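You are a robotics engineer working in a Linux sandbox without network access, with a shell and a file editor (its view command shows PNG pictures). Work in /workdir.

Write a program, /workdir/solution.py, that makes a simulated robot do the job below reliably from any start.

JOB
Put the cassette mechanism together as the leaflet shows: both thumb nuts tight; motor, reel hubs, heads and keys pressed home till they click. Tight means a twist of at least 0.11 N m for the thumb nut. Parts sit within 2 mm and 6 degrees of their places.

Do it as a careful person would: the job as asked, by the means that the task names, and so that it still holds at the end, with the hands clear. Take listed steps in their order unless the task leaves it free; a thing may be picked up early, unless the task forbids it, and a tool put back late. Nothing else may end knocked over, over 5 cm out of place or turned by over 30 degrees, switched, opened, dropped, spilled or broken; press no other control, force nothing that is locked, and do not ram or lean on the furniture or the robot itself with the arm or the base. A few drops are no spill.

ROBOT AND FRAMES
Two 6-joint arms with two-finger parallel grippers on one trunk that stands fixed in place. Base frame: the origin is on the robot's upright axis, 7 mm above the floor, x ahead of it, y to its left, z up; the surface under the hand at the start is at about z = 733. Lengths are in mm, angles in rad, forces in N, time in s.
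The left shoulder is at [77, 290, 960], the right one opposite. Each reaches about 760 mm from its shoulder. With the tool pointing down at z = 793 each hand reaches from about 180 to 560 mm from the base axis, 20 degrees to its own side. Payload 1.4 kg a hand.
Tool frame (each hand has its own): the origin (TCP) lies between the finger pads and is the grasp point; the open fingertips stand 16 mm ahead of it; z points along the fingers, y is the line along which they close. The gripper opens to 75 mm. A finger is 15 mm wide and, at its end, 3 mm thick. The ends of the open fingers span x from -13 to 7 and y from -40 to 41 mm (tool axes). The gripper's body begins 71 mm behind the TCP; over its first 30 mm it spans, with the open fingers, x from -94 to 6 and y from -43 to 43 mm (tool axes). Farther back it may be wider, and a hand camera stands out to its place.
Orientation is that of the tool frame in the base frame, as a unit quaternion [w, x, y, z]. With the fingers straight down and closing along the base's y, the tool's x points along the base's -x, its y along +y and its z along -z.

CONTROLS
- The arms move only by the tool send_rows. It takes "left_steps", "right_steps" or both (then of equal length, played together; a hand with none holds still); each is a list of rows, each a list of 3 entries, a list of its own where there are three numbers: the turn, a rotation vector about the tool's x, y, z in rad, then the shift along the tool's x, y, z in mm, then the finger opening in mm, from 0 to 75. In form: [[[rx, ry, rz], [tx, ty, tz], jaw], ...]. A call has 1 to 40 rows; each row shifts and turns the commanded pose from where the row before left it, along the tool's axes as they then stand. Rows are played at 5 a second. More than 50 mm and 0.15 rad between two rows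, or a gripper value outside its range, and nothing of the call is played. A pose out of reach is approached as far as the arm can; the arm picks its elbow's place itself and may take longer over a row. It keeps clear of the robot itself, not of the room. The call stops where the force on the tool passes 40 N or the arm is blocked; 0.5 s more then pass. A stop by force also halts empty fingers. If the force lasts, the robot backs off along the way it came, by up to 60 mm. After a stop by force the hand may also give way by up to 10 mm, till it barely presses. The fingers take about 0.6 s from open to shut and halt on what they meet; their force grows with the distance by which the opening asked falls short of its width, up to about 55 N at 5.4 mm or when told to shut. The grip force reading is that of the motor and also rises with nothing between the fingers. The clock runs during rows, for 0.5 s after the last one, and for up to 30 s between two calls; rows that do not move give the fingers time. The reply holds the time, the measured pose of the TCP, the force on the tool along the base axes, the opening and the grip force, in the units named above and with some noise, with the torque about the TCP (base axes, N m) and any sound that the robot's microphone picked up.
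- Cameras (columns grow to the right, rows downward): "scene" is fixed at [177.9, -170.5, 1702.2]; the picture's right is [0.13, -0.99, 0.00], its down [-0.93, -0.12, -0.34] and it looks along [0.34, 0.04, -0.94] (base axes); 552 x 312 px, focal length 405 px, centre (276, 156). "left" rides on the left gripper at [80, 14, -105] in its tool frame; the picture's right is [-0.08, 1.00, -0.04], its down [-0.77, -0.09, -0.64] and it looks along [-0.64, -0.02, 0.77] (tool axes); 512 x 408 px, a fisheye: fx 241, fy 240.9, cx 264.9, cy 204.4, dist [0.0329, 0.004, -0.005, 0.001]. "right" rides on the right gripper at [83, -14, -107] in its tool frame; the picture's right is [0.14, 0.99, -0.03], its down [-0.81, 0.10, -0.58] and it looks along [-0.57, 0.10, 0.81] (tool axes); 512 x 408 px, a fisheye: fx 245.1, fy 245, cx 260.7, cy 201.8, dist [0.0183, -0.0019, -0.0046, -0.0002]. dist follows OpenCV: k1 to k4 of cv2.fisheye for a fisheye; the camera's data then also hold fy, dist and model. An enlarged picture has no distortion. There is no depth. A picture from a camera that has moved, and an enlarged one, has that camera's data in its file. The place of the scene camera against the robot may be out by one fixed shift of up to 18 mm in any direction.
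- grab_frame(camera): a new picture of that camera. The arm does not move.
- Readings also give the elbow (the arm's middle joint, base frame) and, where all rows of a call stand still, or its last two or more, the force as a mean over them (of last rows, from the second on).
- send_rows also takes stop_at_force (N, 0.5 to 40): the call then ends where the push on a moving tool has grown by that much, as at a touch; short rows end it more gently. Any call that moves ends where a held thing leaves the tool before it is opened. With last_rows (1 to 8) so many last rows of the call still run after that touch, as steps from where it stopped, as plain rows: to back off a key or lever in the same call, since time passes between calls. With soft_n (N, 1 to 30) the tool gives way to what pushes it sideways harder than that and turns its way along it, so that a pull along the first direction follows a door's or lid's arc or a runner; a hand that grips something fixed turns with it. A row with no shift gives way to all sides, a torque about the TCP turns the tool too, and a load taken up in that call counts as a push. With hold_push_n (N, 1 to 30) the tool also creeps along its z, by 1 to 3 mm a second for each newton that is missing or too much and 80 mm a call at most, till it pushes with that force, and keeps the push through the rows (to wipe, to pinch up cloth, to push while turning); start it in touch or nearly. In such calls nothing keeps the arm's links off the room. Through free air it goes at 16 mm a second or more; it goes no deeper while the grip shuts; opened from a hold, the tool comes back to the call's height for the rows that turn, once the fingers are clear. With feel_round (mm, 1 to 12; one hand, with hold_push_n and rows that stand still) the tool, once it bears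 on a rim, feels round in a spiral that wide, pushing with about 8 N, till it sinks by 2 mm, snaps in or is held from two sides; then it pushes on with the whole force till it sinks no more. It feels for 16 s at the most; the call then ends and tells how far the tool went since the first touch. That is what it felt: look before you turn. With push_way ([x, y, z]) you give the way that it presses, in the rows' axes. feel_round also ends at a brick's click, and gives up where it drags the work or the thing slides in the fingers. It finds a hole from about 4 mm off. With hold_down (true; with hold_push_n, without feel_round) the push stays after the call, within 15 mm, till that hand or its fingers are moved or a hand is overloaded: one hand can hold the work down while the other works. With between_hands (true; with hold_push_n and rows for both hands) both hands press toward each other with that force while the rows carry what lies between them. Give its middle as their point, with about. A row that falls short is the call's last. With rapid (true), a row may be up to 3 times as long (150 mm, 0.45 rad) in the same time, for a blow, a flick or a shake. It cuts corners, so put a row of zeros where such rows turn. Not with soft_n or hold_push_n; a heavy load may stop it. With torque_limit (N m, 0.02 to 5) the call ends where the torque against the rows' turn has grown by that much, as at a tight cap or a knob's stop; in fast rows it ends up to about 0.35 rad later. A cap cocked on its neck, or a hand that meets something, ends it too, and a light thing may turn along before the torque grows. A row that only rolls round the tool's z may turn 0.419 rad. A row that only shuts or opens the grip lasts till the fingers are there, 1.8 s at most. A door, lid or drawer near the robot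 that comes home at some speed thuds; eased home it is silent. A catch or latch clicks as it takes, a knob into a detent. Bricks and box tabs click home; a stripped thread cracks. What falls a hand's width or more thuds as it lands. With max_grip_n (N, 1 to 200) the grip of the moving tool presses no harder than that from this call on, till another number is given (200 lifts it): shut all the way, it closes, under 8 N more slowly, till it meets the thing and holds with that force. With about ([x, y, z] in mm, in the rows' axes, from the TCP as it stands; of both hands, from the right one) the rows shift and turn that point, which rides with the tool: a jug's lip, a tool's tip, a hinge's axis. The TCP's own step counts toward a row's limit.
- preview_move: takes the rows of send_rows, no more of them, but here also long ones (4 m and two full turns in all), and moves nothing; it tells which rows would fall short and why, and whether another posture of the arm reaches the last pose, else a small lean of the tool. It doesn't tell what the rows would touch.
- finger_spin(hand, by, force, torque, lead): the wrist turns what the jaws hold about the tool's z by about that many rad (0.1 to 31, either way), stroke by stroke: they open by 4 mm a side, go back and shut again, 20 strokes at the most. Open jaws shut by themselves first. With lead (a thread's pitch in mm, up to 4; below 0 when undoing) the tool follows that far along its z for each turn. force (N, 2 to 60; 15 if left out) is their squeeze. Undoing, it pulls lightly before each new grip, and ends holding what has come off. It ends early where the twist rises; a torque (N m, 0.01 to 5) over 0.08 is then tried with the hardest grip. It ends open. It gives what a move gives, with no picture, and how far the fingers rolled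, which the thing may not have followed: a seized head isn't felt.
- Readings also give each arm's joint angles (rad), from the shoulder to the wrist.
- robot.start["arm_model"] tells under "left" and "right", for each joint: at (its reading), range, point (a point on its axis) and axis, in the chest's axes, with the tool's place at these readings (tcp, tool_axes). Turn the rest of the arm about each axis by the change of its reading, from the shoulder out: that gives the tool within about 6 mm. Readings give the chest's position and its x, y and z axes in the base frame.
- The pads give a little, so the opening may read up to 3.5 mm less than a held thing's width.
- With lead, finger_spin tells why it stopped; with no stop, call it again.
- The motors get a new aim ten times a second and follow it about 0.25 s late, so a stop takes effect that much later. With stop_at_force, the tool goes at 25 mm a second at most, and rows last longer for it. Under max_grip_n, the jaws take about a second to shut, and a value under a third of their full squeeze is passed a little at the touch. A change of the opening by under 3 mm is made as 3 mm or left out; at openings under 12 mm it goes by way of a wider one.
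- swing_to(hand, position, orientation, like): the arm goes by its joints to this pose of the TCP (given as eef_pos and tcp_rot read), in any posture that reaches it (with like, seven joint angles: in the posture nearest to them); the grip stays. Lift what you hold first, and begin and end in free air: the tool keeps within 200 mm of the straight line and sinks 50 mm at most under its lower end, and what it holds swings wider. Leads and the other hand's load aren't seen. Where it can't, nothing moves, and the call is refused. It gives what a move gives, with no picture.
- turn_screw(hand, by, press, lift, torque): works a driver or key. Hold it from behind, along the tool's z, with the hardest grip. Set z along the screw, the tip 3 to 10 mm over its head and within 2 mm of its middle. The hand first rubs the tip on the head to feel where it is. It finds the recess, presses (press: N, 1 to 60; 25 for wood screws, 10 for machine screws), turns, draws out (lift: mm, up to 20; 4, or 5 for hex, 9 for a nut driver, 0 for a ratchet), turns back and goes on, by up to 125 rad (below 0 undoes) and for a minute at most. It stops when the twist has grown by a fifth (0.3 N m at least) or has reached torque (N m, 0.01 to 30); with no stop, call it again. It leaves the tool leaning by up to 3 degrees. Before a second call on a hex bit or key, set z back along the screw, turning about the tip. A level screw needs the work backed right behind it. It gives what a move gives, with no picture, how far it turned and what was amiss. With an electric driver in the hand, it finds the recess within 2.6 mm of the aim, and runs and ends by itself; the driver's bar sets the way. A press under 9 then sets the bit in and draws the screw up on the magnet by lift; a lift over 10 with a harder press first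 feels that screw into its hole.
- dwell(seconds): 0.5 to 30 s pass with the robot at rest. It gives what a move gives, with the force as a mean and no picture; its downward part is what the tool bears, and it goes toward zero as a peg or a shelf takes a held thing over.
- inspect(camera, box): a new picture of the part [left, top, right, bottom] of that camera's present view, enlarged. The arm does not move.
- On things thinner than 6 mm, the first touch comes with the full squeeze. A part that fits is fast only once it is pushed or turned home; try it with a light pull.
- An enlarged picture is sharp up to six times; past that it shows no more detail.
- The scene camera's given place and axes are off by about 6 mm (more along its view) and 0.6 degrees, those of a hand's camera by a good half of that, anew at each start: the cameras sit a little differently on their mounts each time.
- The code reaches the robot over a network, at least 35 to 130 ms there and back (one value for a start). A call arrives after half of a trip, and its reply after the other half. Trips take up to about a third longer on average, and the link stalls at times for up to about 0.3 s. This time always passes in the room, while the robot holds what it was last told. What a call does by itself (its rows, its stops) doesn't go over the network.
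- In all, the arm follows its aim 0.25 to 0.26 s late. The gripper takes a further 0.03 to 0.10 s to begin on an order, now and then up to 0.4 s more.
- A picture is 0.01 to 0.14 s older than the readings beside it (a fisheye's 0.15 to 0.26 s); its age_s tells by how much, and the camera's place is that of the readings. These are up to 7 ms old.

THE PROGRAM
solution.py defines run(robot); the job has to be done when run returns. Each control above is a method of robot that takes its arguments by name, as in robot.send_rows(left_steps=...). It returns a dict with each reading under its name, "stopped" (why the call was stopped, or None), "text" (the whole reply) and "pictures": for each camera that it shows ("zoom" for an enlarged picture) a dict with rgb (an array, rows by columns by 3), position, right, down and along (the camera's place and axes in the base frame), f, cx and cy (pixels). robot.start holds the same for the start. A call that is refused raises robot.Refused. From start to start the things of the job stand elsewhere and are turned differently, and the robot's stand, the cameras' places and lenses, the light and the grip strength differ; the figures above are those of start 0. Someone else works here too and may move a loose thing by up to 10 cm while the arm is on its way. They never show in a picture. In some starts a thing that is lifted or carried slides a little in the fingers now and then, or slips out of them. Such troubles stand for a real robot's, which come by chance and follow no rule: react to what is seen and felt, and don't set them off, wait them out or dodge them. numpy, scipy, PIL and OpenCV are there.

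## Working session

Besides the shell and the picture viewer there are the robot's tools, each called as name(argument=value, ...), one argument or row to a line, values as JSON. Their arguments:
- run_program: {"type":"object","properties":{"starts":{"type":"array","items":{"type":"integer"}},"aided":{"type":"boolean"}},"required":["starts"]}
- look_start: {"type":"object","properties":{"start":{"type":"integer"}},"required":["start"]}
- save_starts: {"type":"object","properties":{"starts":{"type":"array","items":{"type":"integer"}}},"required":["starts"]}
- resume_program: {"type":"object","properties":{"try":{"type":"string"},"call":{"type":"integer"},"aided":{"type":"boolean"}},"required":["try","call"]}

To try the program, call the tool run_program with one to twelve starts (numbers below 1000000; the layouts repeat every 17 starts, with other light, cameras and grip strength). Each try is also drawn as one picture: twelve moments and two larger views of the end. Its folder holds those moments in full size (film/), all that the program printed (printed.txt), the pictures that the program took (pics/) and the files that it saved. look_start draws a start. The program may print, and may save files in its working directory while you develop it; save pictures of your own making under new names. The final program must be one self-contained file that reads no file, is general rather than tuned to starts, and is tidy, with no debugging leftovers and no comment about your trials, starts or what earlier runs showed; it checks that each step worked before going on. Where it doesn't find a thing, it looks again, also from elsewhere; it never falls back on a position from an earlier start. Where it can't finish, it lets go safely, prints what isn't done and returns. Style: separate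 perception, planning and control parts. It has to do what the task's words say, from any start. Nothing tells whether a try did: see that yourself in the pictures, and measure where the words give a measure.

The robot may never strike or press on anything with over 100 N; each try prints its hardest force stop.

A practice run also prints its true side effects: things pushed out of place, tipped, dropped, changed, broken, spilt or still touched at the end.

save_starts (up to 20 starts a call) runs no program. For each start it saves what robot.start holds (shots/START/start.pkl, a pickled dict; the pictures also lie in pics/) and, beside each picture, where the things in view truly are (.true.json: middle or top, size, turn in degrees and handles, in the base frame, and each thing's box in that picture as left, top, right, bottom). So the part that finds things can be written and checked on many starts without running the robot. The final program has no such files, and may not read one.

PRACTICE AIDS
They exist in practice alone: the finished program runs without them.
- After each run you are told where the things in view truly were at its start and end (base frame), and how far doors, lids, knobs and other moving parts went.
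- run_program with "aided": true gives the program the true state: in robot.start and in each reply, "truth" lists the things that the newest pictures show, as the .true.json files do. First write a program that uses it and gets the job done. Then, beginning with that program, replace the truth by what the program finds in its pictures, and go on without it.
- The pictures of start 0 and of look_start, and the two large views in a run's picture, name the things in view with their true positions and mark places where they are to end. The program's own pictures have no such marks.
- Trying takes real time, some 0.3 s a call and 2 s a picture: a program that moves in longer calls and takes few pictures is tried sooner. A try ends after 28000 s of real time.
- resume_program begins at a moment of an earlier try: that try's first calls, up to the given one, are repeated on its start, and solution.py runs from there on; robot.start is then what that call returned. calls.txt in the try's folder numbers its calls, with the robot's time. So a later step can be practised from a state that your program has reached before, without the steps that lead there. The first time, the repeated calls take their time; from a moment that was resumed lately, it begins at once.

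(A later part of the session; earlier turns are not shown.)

```bash
cd /workdir && cat src/s60*.py
```

```text
# =====================================================================================
# PLANNING: free room, routes and places to look from
# =====================================================================================

# The robot's own plate, and the arms' pedestals on it.
TRUNK = [loft(oblong(240, 860, (50, 0)), 790, 870, "black")] + [
    loft(oblong(120, 120, base[:2]), 870, 1010, "black") for base in ARM_BASE.values()]


def finger_points():
    """Points on the shut fingers in the tool's frame; the last column tells how each moves as they open."""
    points = []
    for z in np.r_[np.arange(16, -12, -3.5), np.arange(-12, -40, -4.5)]:
        back, inner, outer = (np.interp(-z, -FINGER[:, 0], FINGER[:, k]) for k in (1, 2, 3))
        across = np.linspace(back, FINGER_FRONT + 0.5, 5)
        section = [(x, outer) for x in across] + [(x, inner) for x in (across if z > 15 else across[::4])]
        points += [(x, y, z) for x, y in section]
    points += [(x, y, np.interp(x, (-95, -55), (-52, -38))) for x in np.linspace(-95, -62, 5) for y in (0, 12, 24)]  # their roots
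    return np.array([(x, side * y, z, 1, side / 2) for x, y, z in points for side in (1, -1)], np.float32)


def body_points(camera):
    """Points on the gripper's body, the wrist, and the camera with its rod, in the same form."""
    points = [(x, y, z) for x in np.linspace(-94, 6, 6) for y in np.linspace(-43, 43, 5) for z in (-71, -101)
              if x in (-94, 6) or abs(y) == 43]
    points += [(x, y, z) for x, y in circle(38, 6, (-44, 0)) for z in (-135, -170, -205)]
    points += list(apply(camera, list(itertools.product((-12, 12), (-12, 12), (-27, -2)))))
    points += [apply(camera, (0, 0, -15)) + (x, 0, 5) for x in (-25, -45, -65)]
    return np.c_[points, np.ones(len(points)), np.zeros(len(points))].astype(np.float32)


def sight_points(camera):
    """Points on the line from the camera toward the fingertips, in the same form."""
    return np.linspace((0, 0, 12, 1, 0), np.r_[camera[:, 3], 0], 21, dtype=np.float32)[3:]


def placed(frames, points, openings=0.0):
    """Such points for an array of frames, as x, y and z arrays."""
    columns = np.concatenate([frames[:, :3], frames[:, :3, 1:2] * np.reshape(openings, (-1, 1, 1))], 2)
    return np.swapaxes(columns.astype(np.float32), 0, 1) @ points.T


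def fingertip_height(tool, opening):
    return float(placed(tool[None], Room.FINGERS, opening)[2].min())


class Room:
    """Maps of how high things stand, each thing widened by a tight, an easy or a wide margin."""

    CORNER, SIZE = np.array([40, -760]), (960, 1520)
    FINGERS = finger_points()

    def __init__(self, bench, calibration, without=None):
        self.bench, self.calibration = bench, calibration
        self.bodies = {hand: body_points(calibration.mount(hand)) for hand in SIDES}
        self.sights = {hand: sight_points(calibration.mount(hand)) for hand in SIDES}
        solids = [moved(solid, frame * (model.scale, model.scale, model.scale, 1))
                  for model, frame in bench.things(without) for solid in model.solids]
        self.heights = np.full(self.SIZE, bench.table_top, np.float32)
        self._paint(self.heights, solids + self._leaflet_steps())
        self.tight, self.easy = (cv2.dilate(self.heights, cv2.getStructuringElement(cv2.MORPH_ELLIPSE, (n, n)))
                                 for n in (3, 7))
        with_trunk = self.heights.copy()
        self._paint(with_trunk, TRUNK)
        self.bulk = cv2.morphologyEx(with_trunk, cv2.MORPH_OPEN, np.ones((7, 7), np.uint8))  # what one can't see past
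        self.wide = cv2.dilate(with_trunk, np.ones((21, 21), np.uint8))
        self.transit = np.maximum(self.wide, np.float32(bench.board_top + 24))

    def _leaflet_steps(self):
        """The leaning leaflet as a stair that stands a little before it, with its prop behind."""
        frame, (width, height) = self.bench.leaflet.frame, LEAFLET_SIZE * self.bench.leaflet.scale + 16
        strips = [moved(loft(oblong(width, 6, (0, y)), -4, 3, "white"), frame) for y in np.arange(3, height, 6)]
        return strips + [strips[-1]._replace(low=strips[-1].low + 80 * unit(frame[:3, 1] * (1, 1, 0)))]

    def _paint(self, heights, solids):
        for corners in sorted((np.vstack([s.low, s.high]) for s in solids), key=lambda c: c[:, 2].max()):
            hull = cv2.convexHull(np.round((corners[:, 1::-1] - self.CORNER[::-1]) * 16).astype(np.int32))
            cv2.fillConvexPoly(heights, hull, float(corners[:, 2].max()), shift=4)

    def level(self, heights, x, y):
        rows = np.clip(x - np.float32(self.CORNER[0] - 0.5), 0, self.SIZE[0] - 1).astype(np.int32)
        columns = np.clip(y - np.float32(self.CORNER[1] - 0.5), 0, self.SIZE[1] - 1).astype(np.int32)
        return heights.ravel()[rows * self.SIZE[1] + columns]

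    def clearance(self, heights, tools, points, openings=0.0):
        """For each tool frame, the least height of the points over a map."""
        openings, least = np.broadcast_to(openings, len(tools)), [np.zeros(0)]
        for k in range(0, len(tools), 1500):
            x, y, z = placed(tools[k:k + 1500], points, openings[k:k + 1500])
            least.append((z - self.level(heights, x, y)).min(1))
        return np.concatenate(least)

    def roomy(self, tools, openings):
        """Whether the fingers, so wide open, have room to spare there."""
        return self.clearance(self.easy, tools, self.FINGERS, openings) > TIP_CLEARANCE

    def misgivings(self, hand, tools):
        """A cost for tool frames where the camera's sight is blocked, or like those where something went wrong."""
        sight = self.clearance(self.bulk, tools, self.sights[hand])
        costs = 16.0 * (sight < 4) + 100 * (sight < -15)
        for other, tool, weight in self.bench.mishaps:
            costs += weight * (other == hand) * (np.abs((tools - tool) / (0.3, 0.3, 0.3, 40)).max((1, 2)) < 1)
        return costs

    def pose_costs(self, hand, tools, widths):
        """How awkward it is to come straight down to each tool frame; inf where it can't be done."""
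        shape = tools.shape[:-2]
        tools, widths = tools.reshape(-1, 4, 4), np.broadcast_to(widths, shape).ravel()
        costs = np.zeros(len(tools))
        left = np.flatnonzero((tools[:, 2, 2] < -0.5) & (tools[:, 1, 3] * SIDES[hand] > -230))
        left = left[self.clearance(self.tight, tools[left], self.FINGERS[:20], widths[left] + TIGHT_GAP) > TIP_CLEARANCE]
        for rise in (0, 35):
            room = joint_room(self.calibration.motor_joints(hand, shift(0, 0, rise) @ tools[left]))
            costs[left] += 0.06 / np.maximum(room, 0.02)
            left = left[room > 0.03]
        body = self.clearance(self.wide, tools[left], self.bodies[hand])
        costs[left] += 5 / np.maximum(body, 3)
        left = left[body > 4]
        left = left[self.clearance(self.tight, tools[left], self.FINGERS, widths[left] + TIGHT_GAP) > TIP_CLEARANCE]
        costs[left] += self.misgivings(hand, tools[left])
        result = np.full(len(tools), np.inf)
        result[left] = costs[left] + 3 * (1 + tools[left, 2, 2]) + 1.5 * ~self.roomy(tools[left], widths[left] + EASY_GAP)
        return result.reshape(shape)

    def passable(self, hand, corners, points, opening):
        """Whether the arm keeps clear on straight joint moves through these postures."""
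        joints = np.vstack([np.linspace(a, b, 2 + int(np.abs(b - a).max() / 0.02)) for a, b in zip(corners, corners[1:])])
        tools = self.calibration.tool(hand, Posture(joints, 0.0))
        clear = self.clearance(self.transit, tools, points, opening)
        gone = np.r_[0, np.cumsum(np.linalg.norm(np.diff(tools[:, :2, 3], axis=0), axis=1))]
        needed = np.minimum(np.minimum(clear[0] + 0.7 * gone, clear[-1] + 0.7 * (gone[-1] - gone)) - 3, 14)
        return (clear > needed).all()

    def route(self, hand, start, goal, opening, load=()):
        """Postures to go through from start to goal; load: the corners of what is held, in the tool's frame."""
        points = np.vstack([self.FINGERS[::3], self.bodies[hand]] + [np.r_[corner, 1, 0] for corner in load])
        ends = forward(hand, np.array([start, goal]))
        inward = unit((ARM_BASE[hand] - ends[:, :3, 3]) * (1, 1, 0))
        for rise, retreat in ((0, 0), (20, 0), (40, 0), (70, 0), (40, 50), (70, 90), (120, 0), (120, 90), (190, 0), (190, 130)):
            raised = ends.copy()
            raised[:, 2, 3] = np.maximum(ends[:, 2, 3], ends[:, 2, 3].min() + rise)
            raised[:, :3, 3] += inward * np.clip(ends[:, :1, 3] - 400, 0, retreat)
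            vias = list(np.clip(backward(hand, raised), JOINT_LOW + 0.02, JOINT_HIGH - 0.02))
            halfway = (vias[0] + vias[1]) / 2
            for middle in ([], [halfway + (0, -0.1, 0.08, 0, 0, 0)], [halfway + (0, -0.3, 0.3, 0, 0, 0)]):
                corners = [start, vias[0], *middle, vias[1], goal]
                if joint_room(np.array(corners[1:-1])).min() > 0 and self.passable(hand, corners, points, opening):
                    return corners[1:]
        return None

    def free_spots(self, count):
        """Points spread over the bare board, within easy reach of an arm."""
        bare = (np.abs(self.heights - self.bench.board_top) < 0.5).astype(np.uint8)
        space = cv2.distanceTransform(bare, cv2.DIST_L2, 3)[::8, ::8]
        spots = np.argwhere(space > 26) * 8 + self.CORNER
        reach = np.array([np.linalg.norm(spots - base[:2], axis=1) for base in ARM_BASE.values()])
        worth = np.minimum(space[space > 26], 80) - 0.1 * reach.max(0) - np.maximum(reach.min(0) - 480, 0)
        worth -= np.maximum(260 - spots[:, 0], 0)
        chosen, apart = [], np.full(len(spots), 90.0)
        for _ in range(min(count, len(spots))):
            chosen.append(spots[np.argmax(worth + 1.5 * apart)])
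            apart = np.minimum(apart, np.linalg.norm(spots - chosen[-1], axis=1))
        return [np.r_[spot, self.bench.board_top] for spot in chosen]

    def under(self, kind, frame):
        """The height of what lies under a part."""
        return float(self.level(self.heights, *apply(frame, kind.plain.corners).T[:2]).max())

    def lies_free(self, kind, frame):
        """Whether a part would touch nothing but the board there."""
        low, high = kind.plain.corners.min(0), kind.plain.corners.max(0)
        grid = np.stack(np.meshgrid(*[np.linspace(a, b, 2 + int((b - a) / 14)) for a, b in zip(low, high)]), -1)
        x, y, _ = apply(frame, grid.reshape(-1, 3)).T
        return np.abs(self.level(self.wide, x, y) - self.bench.board_top).max() < 0.5


class Lookouts:
    """A stock of safe postures above the bench, from which to choose where a hand's camera looks from."""

    BEST_SIGHT = unit([0, -0.35, 1])  # in the camera's frame, clear of the fingers

    def __init__(self, hand, room):
        draw = np.random.default_rng(1).uniform
        count = 12000
        joints = draw((-1.5, -0.6, 0.7, 0, -0.7, -1.7), (1.5, 1.3, 2.6, 0, 0.7, 1.7), (count, 6))
        joints[:, 3] = np.pi - draw(-0.3, 1.1, count) - joints[:, 1] - joints[:, 2]
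        tools = room.calibration.tool(hand, Posture(joints, 0.0))
        height, aside = tools[:, 2, 3] - room.bench.board_top, tools[:, 1, 3] * SIDES[hand]
        good = np.flatnonzero((joint_room(joints) > 0.1) & (height < 260) & (aside > -120) & (aside < 470)
                              & (tools[:, 0, 3] > 220))
        points = np.vstack([room.FINGERS[::3], room.bodies[hand]])
        good = good[room.clearance(cv2.dilate(room.transit, np.ones((51, 51), np.uint8)), tools[good], points, 75) > 45]
        self.joints, self.cameras = joints[good], tools[good] @ room.calibration.mount(hand)

    def sight(self, points, normal=EZ):
        """For each lookout and point of a surface: its distance, the sine of the view's slope, its angle off the best line."""
        rays = np.reshape(points, (1, -1, 3)) - self.cameras[:, None, :3, 3]
        distance = np.linalg.norm(rays, axis=2)
        along = (rays * (self.cameras[:, None, :3, :3] @ self.BEST_SIGHT)).sum(2) / distance
        return distance, -rays @ normal / distance, np.arccos(np.clip(along, -1, 1))

    def costs(self, point, distance, steepness, normal=EZ):
        """How poorly each lookout shows a point from about that far, and at least that steeply."""
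        away, slope, off = (column[:, 0] for column in self.sight(point, normal))
        return (np.log(away / distance) / 0.25) ** 2 + (off / 0.3) ** 4 + (np.maximum(steepness - slope, 0) / 0.12) ** 2


# =====================================================================================
# PLANNING: how to take a part, and where to
# =====================================================================================

EASY_GAP, TIGHT_GAP = 10.0, 4.5  # how much wider than a part the fingers open
TIP_CLEARANCE = 0.8
REGRASP_COST, AWKWARD = 6.0, 8.0

# grasp: the tool in the part's frame; release: the tool's frame where it lets go, or None for the seat;
# cost: how awkward the part is to take like this.
Carry = namedtuple("Carry", "hand grasp width opening release cost")


def finite(costs):
    """The flat indices and the values of the finite costs."""
    where = np.flatnonzero(np.isfinite(costs)).astype(np.int32)
    return where, costs.ravel()[where].astype(np.float32)


class Grasps:
    """The ways to hold a kind of part, by grip and side, by angle round the closing line, and by place on the pads."""

    STEP = 7.5 * DEG

    def __init__(self, kind):
        frames, costs, widths = [], [], []
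        fineness = 2 if kind.model.radius < 14 and not kind.round else 1
        on_pad = np.array([(x, 0, z) for x in np.linspace(-4.5, 3, 3 * fineness + 1) for z in np.linspace(11, 17, 4 * fineness + 1)])
        for grip, side in itertools.product(kind.grips, (1, -1)):
            if kind.round and grip.axis == 1 and side < 0:
                continue
            closing = side * np.eye(3)[grip.axis]
            along = np.array([rot(angle * closing) @ (EX if grip.axis == 2 else -EZ)
                              for angle in np.arange(0, 2 * np.pi - 1e-6, self.STEP)])
            rotations = np.stack([np.cross(closing, along), np.broadcast_to(closing, along.shape), along], -1)
            tools = np.array([[pose(r, grip.middle - r @ place) for place in on_pad] for r in rotations])
            frames.append(tools)
            costs.append(self._costs(grip, tools))
            widths.append(np.full(tools.shape[:2], grip.size[grip.axis]))
        self.frames, self.costs, self.widths = np.array(frames), np.array(costs), np.array(widths)

    @staticmethod
    def _costs(grip, tools):
        """Grasps cost the more, the less of the grip's faces the pads cover."""
        spread = np.array(list(itertools.product(np.linspace(-0.45, 0.45, 10), repeat=2)))
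        face = grip.middle + np.insert(spread, grip.axis, 0, 1) * grip.size
        x, _, z = np.moveaxis((face - tools[..., None, :3, 3]) @ tools[..., :3, :3], -1, 0)
        covered = np.clip(np.minimum(np.minimum(15.5 - z, FINGER_FRONT - x), x + 8.5) / 2, 0, 1).mean(-1)
        extent = np.linalg.norm(np.delete(grip.size, grip.axis)) * covered ** (0.7 if grip.size.min() > 2 else 1)
        costs = np.where(extent > 0.7, 10 / np.maximum(extent, 0.7), np.inf)
        if grip.flange:
            x, y, z = placed(tools.reshape(-1, 4, 4), Room.FINGERS)
            lowest = np.where(np.hypot(x, y) < grip.flange + 1, z, np.inf).min(1).reshape(costs.shape)
            costs[lowest < grip.middle[2] - grip.size[2] / 2 + TIP_CLEARANCE] = np.inf
        return costs


class CarryPlanner:
    """Finds the next carry on a part's cheapest way to its seat, by way of stops on the board where needed."""

    def __init__(self, room, kind, seat_frame):
        self.room, self.kind, self.grasps = room, kind, Grasps(kind)
        self.to_seat = self._holding(seat_frame)[0]
        if kind.hold == "click":  # fingertips that come to bear on the chassis take the push off the part
            self.to_seat += np.isinf(self._holding(shift(0, 0, -3.5) @ seat_frame)[0])

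    def _holding(self, frame):
        """Cost, by hand and grasp, of holding the part there; and as which of its twins."""
        usable = np.isfinite(self.grasps.costs)
        costs = np.full((len(SIDES),) + usable.shape, np.inf, np.float32)
        twins = np.zeros(costs.shape, np.uint8)
        tools = (frame @ self.kind.twins)[:, None] @ self.grasps.frames[usable]
        for h, hand in enumerate(SIDES):
            each = self.room.pose_costs(hand, tools, self.grasps.widths[usable])
            costs[h, usable], twins[h, usable] = each.min(0), each.argmin(0)
        return costs, twins

    def _setting(self, frame):
        """Cost, by hand and grasp, of letting the part go there, if need be askew and so a little higher; and the tool's frames."""
        frame, most = shift(0, 0, 8 * (self.kind.lean > 30)) @ frame, int(self.kind.lean * DEG / Grasps.STEP + 0.01)
        holding, twins = self._holding(frame)
        options = [np.roll(holding, -lean, 2) + np.float32(0.35 * abs(lean) ** 1.4) for lean in range(-most, most + 1)]

        def release(hand, grip, angle, place):
            angle = (angle + np.argmin(options, 0)[hand, grip, angle, place] - most) % holding.shape[2]
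            return frame @ self.kind.twins[twins[hand, grip, angle, place]] @ self.grasps.frames[grip, angle, place]

        return np.min(options, 0), release

    def _by_stops(self):
        """For each hand and grasp, the cost of getting to the seat by way of stops, and the first of these."""
        kind, stops = self.kind, []
        for spot, down in itertools.product(self.room.free_spots(9), kind.stands):
            for yaw in np.arange(0, 360, 360 if kind.round and abs(down[2]) == 1 else 45 if kind.round else 20):
                frame = kind.resting(down, yaw * DEG, spot)
                if self.room.lies_free(kind, frame):
                    stops.append((frame, finite(self._holding(frame)[0] + self.grasps.costs), finite(self._setting(frame)[0])))
        totals, firsts = np.full(self.to_seat.size, np.inf), np.zeros((self.to_seat.size, 4, 4))
        for _ in range(3):
            onward = np.minimum(self.to_seat.ravel(), totals)
            for frame, (taken, taking), (left, leaving) in stops:
                costs = leaving + REGRASP_COST + (taking + onward[taken]).min(initial=np.inf)
                better = costs < totals[left]
                totals[left[better]], firsts[left[better]] = costs[better], frame
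        return totals.reshape(self.to_seat.shape), firsts.reshape(self.to_seat.shape + (4, 4))

    def plan(self, frame):
        """The best carry from where the part lies, or None."""
        taking, twins = self._holding(frame)
        grasps = self.kind.twins[twins] @ self.grasps.frames
        taking = taking + self.grasps.costs
        totals = direct = taking + self.to_seat
        if direct.min() > taking.min() + 1.5 * REGRASP_COST:
            by_stops, stops = self._by_stops()
            totals = np.minimum(direct, taking + by_stops)
        best = np.unravel_index(totals.argmin(), totals.shape)
        if not np.isfinite(totals[best]):
            return None
        width = self.grasps.widths[best[1:]]
        gap = next((gap for gap in (EASY_GAP, 8, 6) if self.room.roomy((frame @ grasps[best])[None], width + gap)[0]), TIGHT_GAP)
        release = None if direct[best] <= totals[best] else self._setting(stops[best])[1](*best)
        return Carry(list(SIDES)[best[0]], grasps[best], width, width + gap, release, taking[best])


def plan_setting_aside(room, hand, kind, frame, grasp, width):
    """The tool's frame where it sets a held part down on the bare board, the same way up as in frame; or None."""
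    middle = apply(frame, kind.model.middle)
    foot = np.r_[middle[:2], kind.foot(frame)]
    frames = [shift(spot - foot) @ turn(degrees * DEG * EZ, middle) @ frame
              for spot in room.free_spots(9) for degrees in range(0, 360, 15)]
    tools = np.reshape([frame @ grasp for frame in frames if room.lies_free(kind, frame)], (-1, 4, 4))
    reach = np.linalg.norm(tools[:, :2, 3] - ARM_BASE[hand][:2], axis=1)
    costs = np.min([room.pose_costs(hand, shift(0, 0, rise) @ tools, width) + rise for rise in (0, 3, 6, 10)], 0)
    costs += 0.03 * np.maximum(reach - 400, 0)
    return tools[costs.argmin()] if np.isfinite(costs.min(initial=np.inf)) else None


class FetchPlanner:
    """Finds a grasp of any bearing that gets a part out of an awkward place, by improving on random ones."""

    # The tool's yaw, its leans sideways and forward; and the x and z in its frame of the part's middle.
    LOW, HIGH = np.array([[-np.pi, -0.6, -1.0, -14, 5], [np.pi, 0.6, 1.0, 12, 26]])

    def __init__(self, room, part):
        self.room, self.part = room, part  # the room has the part in it
        model = part.kind.plain
        low, high = model.corners.min(0), model.corners.max(0)
        inside = np.random.default_rng(1).uniform(low, high, (16000, 3))
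        inside = inside[model.contains(inside)]
        buried = np.all([model.contains(inside + 0.3 * way) for way in (EX, EY, EZ, -EX, -EY, -EZ)], 0)
        self.skin = np.vstack([inside[~buried][:700], model.points[::1 + len(model.points) // 300]])

    def _pinch(self, grasps):
        """For each grasp: how poorly the pads would hold, and the y at which each meets the part."""
        x, y, z = placed(np.linalg.inv(grasps), np.c_[self.skin, np.tile((1, 0), (len(self.skin), 1))].astype(np.float32))
        depth = np.minimum(np.minimum(FINGER[0, 0] - z, FINGER_FRONT - x), 0.77 * (x - FINGER[0, 1]) + 0.64 * (FINGER[0, 0] - z))
        costs, faces, contacts = 5 * np.maximum(2.5 - depth.max(1), 0), [], []
        for out in (y, -y):
            shrunk, face, widened = (np.where(depth > margin, out, -30).max(1) for margin in (1.3, 0, -1.3))
            weights = np.exp(np.clip(out - face[:, None], -10, 0) / 0.3) * (depth > 0) + 1e-12
            costs += 4 * np.minimum((widened - shrunk) / 2.6, 1)
            faces.append(face)
            contacts.append([(weights * each).sum(1) / weights.sum(1) for each in (x, z)])
        askew = np.linalg.norm(np.subtract(*contacts), axis=0) / np.maximum(faces[0] + faces[1], 1)
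        return costs + 8 * np.minimum(askew, 1) + 4 / np.maximum(depth.max(1), 1), faces[0], -faces[1]

    def _rate(self, hand, choices):
        """For each choice: the cost of its pinch, how far it lacks room, the tool's frame and the width held."""
        room, tools = self.room, np.tile(np.eye(4), (len(choices), 1, 1))
        tools[:, :3, :3] = Rotation.from_euler("ZXY", choices[:, :3]).as_matrix() @ TOOL_DOWN
        tools[:, :3, 3] = self.part.middle - tools[:, :3, 0] * choices[:, 3:4] - tools[:, :3, 2] * choices[:, 4:]
        pinch, one, other = self._pinch(inv(self.part.frame) @ tools)
        widths = np.maximum(one - other, 0)
        tools[:, :3, 3] += tools[:, :3, 1] * (one + other)[:, None] / 2
        joints = np.min([joint_room(room.calibration.motor_joints(hand, shift(0, 0, rise) @ tools)) for rise in (0, 35)], 0)
        lacks = [1.2 - room.clearance(room.tight, tools, room.FINGERS, widths + 8),
                 (4 - room.clearance(room.wide, tools, room.bodies[hand])) / 2, (0.06 - joints) * 20]
        pinch += np.abs(choices[:, 1]) + room.misgivings(hand, tools)
        return pinch, np.log1p(np.maximum(lacks, 0)).sum(0), tools, widths

    def plan(self, seed):
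        """The best carry, with its release left open; or None."""
        draw, options = np.random.default_rng(seed), []
        for hand in SIDES:
            choices = draw.uniform(self.LOW, self.HIGH, (12000, 5))
            for spread in np.geomspace(0.08, 0.004, 12):
                pinch, lack, tools, widths = (np.concatenate(column) for column in zip(
                    *[self._rate(hand, choices[k:k + 1000]) for k in range(0, len(choices), 1000)]))
                order = np.argsort(pinch + 6 * lack)[:80]
                choices = np.tile(choices[order], (20, 1))
                choices[80:] += spread * (self.HIGH - self.LOW) * draw.normal(size=choices[80:].shape)
            best = order[0]
            if pinch[best] < 9 and lack[best] < 0.7 and tools[best, 1, 3] * SIDES[hand] > -230:
                options.append(Carry(hand, inv(self.part.frame) @ tools[best], widths[best], widths[best] + 8, None,
                                     pinch[best] + 6 * lack[best]))
        return min(options, key=lambda carry: carry.cost, default=None)


def plan_carry(room, part, seat, may_fetch):
    """How to take a part next on its way to a seat, or None; room is without the part.
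    One that lies awkwardly is first fetched to a better place."""
    bench, proud = room.bench, 2 * ("head" in seat.kind and not part.seat)
    carry = CarryPlanner(room, part.kind, bench.frame @ shift(seat.place + proud * EZ)).plan(part.frame)
    if not part.seat and (carry is None or may_fetch and carry.cost > AWKWARD):
        fetch = FetchPlanner(Room(bench, room.calibration), part).plan(len(bench.mishaps))
        release = fetch and plan_setting_aside(room, fetch.hand, part.kind, part.frame, fetch.grasp, fetch.width)
        if release is not None:
            return fetch._replace(release=release)
    return carry


def plan_turning(room, kind, frame):
    """The hand and grasp that turn a nut on its post the farthest at a stroke: the carry that
    starts a stroke, and the stroke's angle; the carry is None if it can't be turned."""
    grasps, count, options = Grasps(kind), len(kind.twins), []
    usable = grasps.costs[0] < 3.5
    frames, width = grasps.frames[0][usable], grasps.widths[0, 0, 0]
    for hand in SIDES:
        costs = room.pose_costs(hand, (frame @ kind.twins)[:, None] @ frames, width + EASY_GAP - TIGHT_GAP)
        worst = costs
        for steps in range(1, count // 2):
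            worst = np.maximum(worst, np.roll(costs, steps, 0))
            totals = worst + grasps.costs[0][usable] + 2 * count / steps
            twin, grasp = np.unravel_index(totals.argmin(), totals.shape)
            carry = Carry(hand, kind.twins[twin] @ frames[grasp], width, width + EASY_GAP, None, totals.min())
            options.append((carry, 2 * np.pi * steps / count))
    best = min(options, key=lambda option: option[0].cost)
    return best if np.isfinite(best[0].cost) else (None, 0)
```

```bash
cd /workdir && cat src/s70*.py src/s30*.py
```

```text
# =====================================================================================
# CONTROL: one arm
# =====================================================================================


class Setback(Exception):
    """A step didn't go as planned; it may be tried again."""


class Halted(Setback):
    """The robot ended a move early."""


class Unseen(Setback):
    """Something couldn't be made out in a picture."""


def read_tool(reply, hand):
    w, x, y, z = reply[f"{hand}_tcp_rot"]
    return pose(Rotation.from_quat([x, y, z, w]).as_matrix(), reply[f"{hand}_eef_pos"])


class Arm:
    """Drives an arm by its joints. They stick, slip and give, so moves are trimmed by how the last ones
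    ended, and pushes go through their springs."""

    LAG = DEG * np.array([0.13, 0.42, 0.25, 0.15, 0.27, 0.23])  # how far friction keeps a joint behind
    TRAIL = 3.5  # and the tool, as it goes up or down
    STIFFNESS = np.array([80, 80, 80, 10, 10, 10.0])  # N m a radian

    def __init__(self, robot, hand, calibration, hear):
        self.robot, self.hand, self.calibration, self.hear = robot, hand, calibration, hear
        self.opening, self.play = 75.0, np.zeros(6)
        self._read(robot.start)
        self.command = self.joints

    def _read(self, reply):
        self.read_tool = read_tool(reply, self.hand)
        self.joints = backward(self.hand, self.read_tool)
        self.width = reply[f"{self.hand}_gripper_width"]
        self.force = np.array(reply[f"{self.hand}_contact_force"])

    @property
    def posture(self):
        return Posture(self.joints, self.play)

    @property
    def tool(self):
        return self.calibration.tool(self.hand, self.posture)

    @property
    def aim(self):
        """Where the command would have the tool."""
        return self.calibration.tool(self.hand, Posture(self.command, 0.0))

    def joints_for(self, tool):
        return self.calibration.motor_joints(self.hand, tool)

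    def _rows(self, target):
        """Rows that take the command to these joints."""
        for count in itertools.count(1):
            frames = forward(self.hand, np.linspace(self.command, target, count + 1))
            steps = np.array([step_between(a, b) for a, b in zip(frames, frames[1:])])
            if np.linalg.norm(steps[:, :3], axis=1).max() < 0.145 and np.linalg.norm(steps[:, 3:], axis=1).max() < 45:
                self.play = np.clip(self.play + (target - self.command) / (self.LAG + 0.1 * DEG), -1, 1)
                self.command = target
                return [[step[:3].tolist(), step[3:].tolist(), float(self.opening)] for step in steps]

    def follow(self, postures, **options):
        """Command these joints one after the other."""
        rows = [row for posture in postures for row in self._rows(posture)]
        for k in range(0, len(rows), 40):
            reply = self.robot.send_rows(**{f"{self.hand}_steps": rows[k:k + 40]}, **options)
            self._read(reply)
            for sound in ("snap", "click", "pop"):
                if sound in reply["text"]:
                    self.hear(sound, apply(self.tool, (0, 0, 12)))
            if reply["stopped"] or "out of reach" in reply["text"]:
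                self.command = self.joints
                raise Halted(f"the {self.hand} arm was stopped: {reply['stopped'] or 'out of reach'}")

    def go(self, postures):
        """Follow the postures and come to rest."""
        self.follow([*postures, postures[-1]])

    def turn_against(self, postures, torque):
        """Follow the postures till the twist on the tool has grown by that much (N m); tell whether it has."""
        try:
            self.follow([*postures, postures[-1]], torque_limit=torque)
        except Halted as stop:
            if "torque grew" not in str(stop):
                raise
            return True
        return False

    def line(self, start, end, pace=3.0):
        """Commands that lead straight from one tool frame to another."""
        step = step_between(start, end)
        shares = np.linspace(0, 1, 2 + int(np.linalg.norm(step[3:]) / pace))[1:]
        return self.joints_for(np.array([nudge(start, share * step) for share in shares]))

    def descend(self, tool, height):
        """Go up to a height over a frame and come straight down to it.
        On the way the first joint comes from one side, which takes up its play."""
        top = shift(0, 0, height + self.TRAIL) @ tool
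        down = self.line(top, shift(0, 0, -self.TRAIL) @ tool)
        down[:3, 0] += DEG * np.array([0.55, 0.35, 0.15])
        self.go([*self.line(self.aim, top, 20), self.joints_for(top), *down])

    def trim(self, tool, share):
        """Take a share of how far the tool is off a frame to be an error of all commands."""
        off = self.joints_for(self.tool) - self.joints_for(tool)
        self.command = self.command + share * off

    def sink(self, depth):
        self.go(self.line(self.aim, shift(0, 0, -depth) @ self.aim))

    def rise(self, height):
        self.go(self.line(self.aim, shift(0, 0, height + self.TRAIL) @ self.tool, 6))

    def relax(self):
        """Stop pressing on whatever the tool touches."""
        self.go([(self.command + self.joints) / 2, self.joints])

    def pushing(self, point, force):
        """The change of command that presses on a point with a force (N)."""
        to_read = self.read_tool @ inv(self.tool)
        torques = to_read[:3, :3] @ force / 1000 @ jacobian(self.hand, self.joints, apply(to_read, point))[3:]
        return torques * (1 / self.STIFFNESS + self.calibration.errors[self.hand][1]) + self.LAG * np.tanh(
            torques / (self.STIFFNESS * self.LAG))

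    def set_fingers(self, opening):
        self.opening = min(opening, 75.0)
        self.follow([self.command] * 2)


# =====================================================================================
# THE THINGS OF THE JOB, at full size. Chassis axes: x right, y to the back, z up, from the
# plate's top between the reel spindles. A part's origin is the middle of the face it sits on.
# =====================================================================================

SPINDLES = [(-21.25, 0), (21.25, 0)]
POSTS = [(-56, 8), (50, 16)]
CAM_PIN, IDLER_PIN, FLYWHEEL_PIN, ROLLER_PIN = (-42.05, -26.5), (48.3, -9.9), (80.05, -30.45), (30, -52)
MOTOR_RING = (91.75, 19.8)
HEAD_SLOTS = [(-30, -52), (0, -52)]
KEY_STEMS = [(-46 + 28 * k, -86) for k in range(4)]
CHASSIS_MIDDLE, CHASSIS_SIZE = np.array([19.9, -28.8, 0]), np.array([192, 140.5])
BOARD_MIDDLE, BOARD_SIZE = np.array([19.5, -57.5]), np.array([715, 301])
BOARD_TOP, TABLE_TOP, TABLE_FRONT = -8, -17, -258
LEAFLET_SIZE, LEAFLET_LEAN = np.array([420, 303]), 60 * DEG
NUT_PITCH = 0.8
DRAWN_KEYS = [(121 + 13.45 * k, 18.5) for k in range(4)]


def pin(at, bottom, top, radius=2.0, colour="steel"):
    return [drum(radius, bottom, top - 1.6, colour, at, sides=16),
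            drum(radius, top - 1.6, top, colour, at, radius - 1, sides=16)]


def blade(at, bottom, top, colour):
    return [loft(oblong(7.9, 2.8, at), bottom, top - 1.5, colour),
            loft(oblong(7.9, 2.8, at), top - 1.5, top, colour, oblong(7.4, 1.4, at))]


def chassis_solids():
    solids = [loft(oblong(*CHASSIS_SIZE, CHASSIS_MIDDLE[:2]), -5.4, -0.5, "black"),
              loft(oblong(84.2, 19.3, (0, -52.5), 2.4), 0, 8.1, "steel", style="smooth"),
              drum(17.6, 0, 7, "black", MOTOR_RING, sides=48), mark(circle(15.4, 48, MOTOR_RING), 7, "black")]
    solids += [mark(oblong(8.4, 3.2, at), 8.1, "black") for at in HEAD_SLOTS]
    for at in KEY_STEMS:
        solids += [loft(oblong(14, 14, at), 0, 3, "steel")] + blade(at, 3, 11.45, "steel")
    for at in SPINDLES:
        solids += pin(at, 0, 27.3)
    for at in (CAM_PIN, IDLER_PIN, FLYWHEEL_PIN):
        solids += pin(at, 0, 13.6)
    for at in POSTS:
        solids += [loft(circle(4.55, 6, at, np.pi / 6), 0, 14.75, "brass")] + pin(at, 14.75, 25.9, 2.35, "brass")
    return solids + pin(ROLLER_PIN, 8.1, 20.3)


def board_solids():
    solids = [loft(oblong(*BOARD_SIZE, BOARD_MIDDLE), TABLE_TOP, BOARD_TOP, "green"),
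              loft(oblong(90, 30, (-214.5, -146)), BOARD_TOP, 2, "wood")]
    for signs in itertools.product((1, -1), repeat=2):
        for size, at in (((16.3, 8.5), (85.85, 74.55)), ((8.5, 16.3), (100.26, 60.05))):
            solids.append(loft(oblong(*size, CHASSIS_MIDDLE[:2] + np.multiply(at, signs)), BOARD_TOP, -1.9, "wood"))
    for at in ((184.6, -30), (244.2, -30)):
        solids += [loft(oblong(16.3, 16.3, at, 2.4), BOARD_TOP, -1, "wood", style="smooth")]
    for at in ((-299, 27), (-227, 28), (-150, 28), (-289, -48), (-224, -48)):
        solids += pin(at, BOARD_TOP, -2.5, 1.8)
    return solids


def leaflet_solids():
    """The sheet and its drawings of the chassis. Axes: x right from the middle of its foot, y up the sheet."""
    drawing = np.array([[-183, 250.3], [-199.1, 207.4], [-121, 189.3], [-106.9, 235.7]])
    drawings = [drawing + (101.75 * k, 0) for k in range(4)] + [drawing + (203.2, -170.3)]
    sheet = oblong(*LEAFLET_SIZE, (0, LEAFLET_SIZE[1] / 2))
    return [mark(shape, 0, "black") for shape in [sheet, *drawings]] + top_view_solids()[:1]


def top_view_solids():
    """The leaflet's last drawing, which shows the keys from above."""
    return [mark(oblong(92.7, 66.8, (152.65, 46.1)), 0, "black")] + [mark(oblong(10.7, 9.7, at), 0, "white") for at in DRAWN_KEYS]


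def toothed(count, root, tip, bottom, top, colour):
    tooth = loft(np.array([[tip, -0.5], [tip, 0.5], [root - 0.3, 1], [root - 0.3, -1]]), bottom, top, colour)
    return [drum(root, bottom, top, colour, sides=2 * count)] + [
        moved(tooth, turn(2 * np.pi * k / count * EZ)) for k in range(count)]


def boss(bottom, colour):
    return [drum(5.5, bottom, 13.1, colour), mark(circle(2.2, 24), 13.1, "hole"), underside(circle(3.1, 24), 0, "hole")]


def gear_solids(count, colour, plain):
    radius = count / 2
    disc = [drum(radius + 0.55, 0, 3.5, colour)] if plain else toothed(count, radius + 0.1, radius + 1, 0, 3.5, colour)
    return disc + boss(3.5, colour)


def flywheel_solids():
    return [drum(27, 0, 6, "steel", sides=64)] + boss(6, "steel")


def deck_solids():
    holes = [circle(4.44, 24, at) for at in SPINDLES] + [circle(2.9, 24, at) for at in POSTS]
    return [loft(oblong(130, 58, (-3, -5), 4), 0, 2, "steel", style="smooth"),
            loft(oblong(25.6, 4.8, (0, 21.5)), 2, 10, "steel"),
            mark(oblong(14, 20, (0, -1)), 2, "orange")] + [mark(hole, 2, "hole") for hole in holes]


def nut_solids(plain):
    knurl = [drum(9.6, 3.2, 12, "brass")] if plain else toothed(20, 9.1, 10, 3.2, 12, "brass")
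    return knurl + [drum(5, 0, 3.2, "brass"), mark(circle(2.74, 24), 12, "hole"), underside(circle(3.4, 24), 0, "hole")]


def motor_solids():
    return [drum(15, 0, 22.2, "can", sides=48), drum(15, 22.2, 23.4, "can", upper=14, sides=48),
            mark(circle(13, 48), 23.4, "orange"), drum(4.5, 23.4, 25.8, "brass", upper=3.25),
            drum(3.25, 25.8, 28.4, "brass", upper=4.55)]


def hub_solids(plain):
    spline = loft(oblong(10.95, 1.87), 2, 11, "black", style="smooth")
    splines = [] if plain else [moved(spline, turn(k * np.pi / 3 * EZ)) for k in range(3)]
    return [drum(8.5, 0, 2, "black"), drum(5.1 if plain else 4.63, 2, 11, "black"), drum(4.63, 11, 12.8, "black"),
            drum(4.63, 12.8, 15, "black", upper=3), underside(circle(2.2, 24), 0, "hole")] + splines


def roller_solids():
    rings = [(circle(3.72, 24), "brass"), (circle(2.88, 24), "hole")]
    return [drum(7, 0, 11, "black")] + [f(ring, z, colour) for ring, colour in rings for f, z in ((mark, 11), (underside, 0))]


def head_solids(width, gap, colour):
    face = np.array([[-2, -6], [2, -6], [2, 3], [1, 5.3], [0, 6.05], [-1, 5.3], [-2, 3]]) * (width / 4, 1)
    return [loft(face, 0, 12, colour), mark(oblong(gap, 4.05, (0, 3.35)), 12, "black"),
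            loft(oblong(8, 3.05), -5.08, 0, "brass"), loft(oblong(6.2, 1.2), -6, -5.08, "brass", oblong(8, 3.05))]


def arrow(back, tip, width):
    return [[tip, 0], [back, width / 2], [back, -width / 2]]


def key_solids(colour, signs, ink="white"):
    return [loft(oblong(22, 20, corner=1.5), 0, 9, colour, style="smooth"), loft(oblong(22, 20), 9, 12.8, colour),
            loft(oblong(22, 20), 12.8, 14, colour, oblong(19.6, 17.6))] + [mark(sign, 14, ink) for sign in signs]


# The fingers close along an axis of the part, on opposite faces of a box (a flat one for a drum).
# flange: the radius to which the part widens under the box; within it, they have to stay above the box's foot.
Grip = namedtuple("Grip", "axis middle size flange", defaults=[0])


class Kind:
    """A sort of part. repeats: how often its looks repeat in one turn (0: always). stands: the
    directions, in its own axes, that may point down when it is set down; rests: others that may when it
    has fallen; lean: by how many degrees it may be let go askew and still fall onto the face meant."""

    HOLDS = {"motor": "click", "hub": "click", "head": "click", "key": "click", "nut": "thread"}

    def __init__(self, name, scale, solids, grips, repeats=0, plain=None, stands=(-EZ,), rests=(), lean=23):
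        self.name, self.repeats, self.lean = name, repeats, lean
        self.hold = self.HOLDS.get(name.split()[-1], "loose")
        self.round, self.colour = repeats not in (1, 2), solids[0].colour
        self.model = Model(solids, 0.6).scaled(scale)
        self.plain = Model(plain, 0.6).scaled(scale) if plain else self.model
        self.large, self.broad = self.model.radius > 40, self.model.radius > 24
        self.grips = [Grip(grip.axis, *(np.multiply(measure, scale) for measure in grip[1:])) for grip in grips]
        self.stands, self.rests = unit(stands), unit([*stands, *rests])
        count = 24 if self.round else repeats
        self.twins = np.array([turn(2 * np.pi * k / count * EZ) for k in range(count)])

    def resting(self, down, yaw, ground):
        """Its frame when it lies that way up, with its middle over a point of the ground."""
        frame = pose(rot(yaw * EZ) @ rot(swing(down, -EZ)), ground) @ shift(-self.model.middle)
        return shift(0, 0, ground[2] - self.foot(frame)) @ frame

    def foot(self, frame):
        return apply(frame, self.plain.corners)[:, 2].min()


def catalogue(scale):
    def ends(width, height):
        return Grip(2, (0, 0, height / 2), (width, width, height))

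    def gear(name, count, colour):
        grips = [Grip(1, (0, 0, 9), (0, 11, 8), count / 2 + 1), Grip(1, (0, 0, 1.7), (0, count + 1.4, 3.4))]
        return Kind(name, scale, gear_solids(count, colour, False), grips, count, gear_solids(count, colour, True),
                    stands=[-EZ, (9.5, 0, count / 2 - 4.8)], rests=[EZ], lean=60)

    def head(name, width, *looks):
        grips = [Grip(0, (0, -1.5, 6), (width, 9, 12)), Grip(1, (0, 0, 6), (0, 12, 12)), Grip(2, (0, 0, 3), (6, 1, 18))]
        return Kind(name, scale, head_solids(width, *looks), grips, 1, stands=[EX, -EX, -EY], rests=[EZ, EY])

    def key(name, repeats, *looks):
        grips = [Grip(0, (0, 0, 6.4), (22, 17, 12.8)), Grip(1, (0, 0, 6.4), (19, 20, 12.8))]
        return Kind(name, scale, key_solids(*looks), grips, repeats, stands=[-EZ, EX, -EX, EY, -EY], rests=[EZ])

    kinds = [
        gear("reel gear", 34, "white"), gear("idler gear", 18, "blue"), gear("cam gear", 28, "yellow"),
        Kind("motor", scale, motor_solids(), [Grip(1, (0, 0, 15), (0, 30, 14))], rests=[EX], lean=30),
        Kind("flywheel", scale, flywheel_solids(),
             [Grip(1, (0, 0, 9.5), (0, 11, 7), 27), Grip(1, (0, 0, 3), (0, 54, 6))], rests=[EZ, (7, 0, 21.5)], lean=50),
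        Kind("deck plate", scale, deck_solids(), [Grip(k, (0, 21.5, 6), (25.6, 4.8, 8), 70) for k in (0, 1)], 1, lean=0),
        Kind("thumb nut", scale, nut_solids(False), [Grip(1, (0, 0, 7.6), (0, 19.3, 8.8)), ends(7, 12)], 20, nut_solids(True),
             stands=[-EZ, EX], rests=[EZ]),
        Kind("reel hub", scale, hub_solids(False),
             [Grip(1, (0, 0, 7.9), (0, 10.3, 9.4), 8.5), Grip(1, (0, 0, 1), (0, 17, 2)), ends(4.5, 15)], 6,
             hub_solids(True), stands=[-EZ, (10.7, 0, 3.1)], lean=38),
        head("erase head", 10.15, 9.4, "maroon"), head("play head", 15, 3.1, "steel"),
        Kind("pinch roller", scale, roller_solids(), [Grip(1, (0, 0, 5.5), (0, 14, 11)), ends(10, 11)],
             stands=[-EZ, EX], lean=30),
        key("record key", 2, "red", [circle(4.03, 24)]), key("play key", 1, "green", [arrow(-3.68, 4.59, 9.28)]),
        key("wind key", 1, "steel", [arrow(-6.05, 0, 8.15), arrow(0, 6.05, 8.15)]),
        key("stop key", 2, "white", [oblong(7, 7)], "black")]
    return {kind.name: kind for kind in kinds}


# Where a part goes. depth: how far it has to go from where it first meets the seat; slack: how far off
# it may be there and still be guided in.
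Seat = namedtuple("Seat", "kind place depth slack")


def seats(key_order, scale):
    """The places of all parts, in the leaflet's order."""
    rows = [("reel gear", at, 0, 27.3, 1.9) for at in SPINDLES]
    rows += [("idler gear", IDLER_PIN, 0, 13.6, 1.9), ("cam gear", CAM_PIN, 0, 13.6, 1.9),
             ("motor", MOTOR_RING, 0, 7, 1.2), ("flywheel", FLYWHEEL_PIN, 0, 13.6, 1.9),
             ("deck plate", (0, 0), 14.75, 25.9, 1.5)]
    rows += [("thumb nut", at, 16.75, 25.9, 1.9) for at in POSTS]
    rows += [("reel hub", at, 17, 27.3, 1.5) for at in SPINDLES]
    rows += [(name, at, 8.1, 14.1, 1.2) for name, at in zip(("erase head", "play head"), HEAD_SLOTS)]
    rows += [("pinch roller", ROLLER_PIN, 8.1, 20.3, 1.9)]
    rows += [(name, at, 3.75, 11.45, 1.4) for name, at in zip(key_order, KEY_STEMS)][::-1]
    return [Seat(name, np.r_[at, foot] * scale, (entry - foot) * scale, slack)
            for name, at, foot, entry, slack in rows]


# A finger's sections in the tool's frame: z, x of the back edge, and y of the inner and outer faces.
FINGER = np.array([[15.2, -7.2, -0.08, 3.0], [-11.3, -29.1, 0.72, 7.73], [-38.8, -54.7, 2.6, 19.24]])
FINGER_FRONT = 6.5


def finger_model(opening):
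    solids = []
    for side in (1, -1):
        rings = [(np.array([[FINGER_FRONT, inner], [FINGER_FRONT, outer - 0.6], [FINGER_FRONT - 0.6, outer],
                            [back, outer], [back, inner]]) + (0, opening / 2))[::side] * (1, side)
                 for _, back, inner, outer in FINGER]
        solids += [loft(rings[k + 1], FINGER[k + 1, 0], FINGER[k, 0], "black", rings[k], "smooth") for k in (0, 1)]
    model = Model(solids, 0.7)
    return model.keeping((np.abs(model.tangents[:, 2]) > 0.1) | (model.points[:, 2] > 14))


def palm_model(opening):
    """What else of a gripper its camera can't see through: the fingers' roots and the body."""
    roots = [loft(oblong(102, 27, (-44, side * (opening / 2 + 15.5))), -58, -38, "black",
                  oblong(62, 18, (-24, side * (opening / 2 + 11))), "hidden") for side in (1, -1)]
    return Model(roots + [loft(oblong(100, 110, (-44, 0)), -101, -58, "black", style="hidden")])


class Part:
    """One part, where it was last seen. seat: what it has been put on or in, or None while it is loose;
    fast: whether it has clicked or is tight; home: whether it has been checked and needs no more work."""

    def __init__(self, kind, frame, likeness):
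        self.kind, self.frame, self.likeness = kind, frame, likeness
        self.seat, self.fast, self.home = None, False, False

    def doubt(self):
        self.likeness = 0.5

    def agrees_with(self, other):
        return (self.kind is other.kind and np.linalg.norm(self.middle - other.middle) < 5
                and angle_between(self.frame[:3, 2], other.frame[:3, 2]) < 15 * DEG)

    @property
    def sure(self):
        return self.likeness > 0.57

    @property
    def middle(self):
        return apply(self.frame, self.kind.model.middle)


class Bench:
    """What is known of the work: the board with the chassis, the leaflet and the parts."""

    def __init__(self, frame, scale, leaflet=None):
        self.frame, self.scale, self.leaflet = frame, scale, leaflet
        self.chassis = Model(chassis_solids(), 1.2).scaled(scale)
        self.board = Model(board_solids(), 3).scaled(scale)
        self.board_top, self.table_top = frame[2, 3] + scale * np.array([BOARD_TOP, TABLE_TOP])
        self.kinds = catalogue(scale)
        self.parts = []
        self.mishaps = []  # wherever something went wrong: the hand, the tool's frame, and how much it counts

    def slide(self, seen, share):
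        """Take the board, with all on it, to have slid a share of the way to where the chassis was seen."""
        step = step_between(self.frame, seen) * (0, 0, share, share, share, 0)
        motion = nudge(self.frame, step) @ inv(self.frame)
        for part in self.parts:
            if self.beyond_board(part.middle) < 0:
                part.frame = motion @ part.frame
        self.frame = motion @ self.frame

    def beyond_board(self, points):
        """How far the points lie outside the board's outline (below 0: inside)."""
        local = apply(inv(self.frame), points)[..., :2] - BOARD_MIDDLE * self.scale
        return (np.abs(local) - BOARD_SIZE * self.scale / 2).max(-1)

    def on_table(self, points):
        return apply(inv(self.frame), points)[..., 1] > TABLE_FRONT * self.scale

    def on_chassis(self, points):
        return (np.abs(apply(inv(self.frame), points) / self.scale - CHASSIS_MIDDLE)[..., :2] < CHASSIS_SIZE / 2).all(-1)

    def floors(self, point, radius):
        """The heights of the broad surfaces that lie within radius of a point."""
        middle = apply(inv(self.frame), point)[:2]
        ring = np.vstack([circle(share * radius, 8, middle) for share in (0.2, 1)]) / self.scale
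        tops = np.full(len(ring), float(TABLE_TOP))
        for solid in self.board.solids[:2] + self.chassis.solids[:1]:
            tops[((ring > solid.high.min(0)[:2]) & (ring < solid.high.max(0)[:2])).all(1)] = solid.high[0, 2]
        return self.frame[2, 3] + self.scale * np.unique(tops)

    def floating(self, kind, frame, eye):
        """How much nearer than it is a resting part seems to an eye, going by the floor under it."""
        middle = apply(frame, kind.model.middle)
        height = min(kind.foot(frame) - self.floors(middle, kind.model.radius), key=abs)
        slope, spread = unit(eye - middle)[2], 0.01 * np.linalg.norm(eye - middle)
        return height * slope / (slope ** 2 + (0.5 / spread) ** 2) if abs(height) < 2 + 1.5 * spread else 0.0

    def things(self, without=None, sure=False):
        """Model and frame of everything on the bench, but for one part or the chassis."""
        return [(model, self.frame) for model in (self.board, self.chassis) if model is not without] + [
            (part.kind.plain, part.frame) for part in self.parts if part is not without and part.sure >= sure]
```

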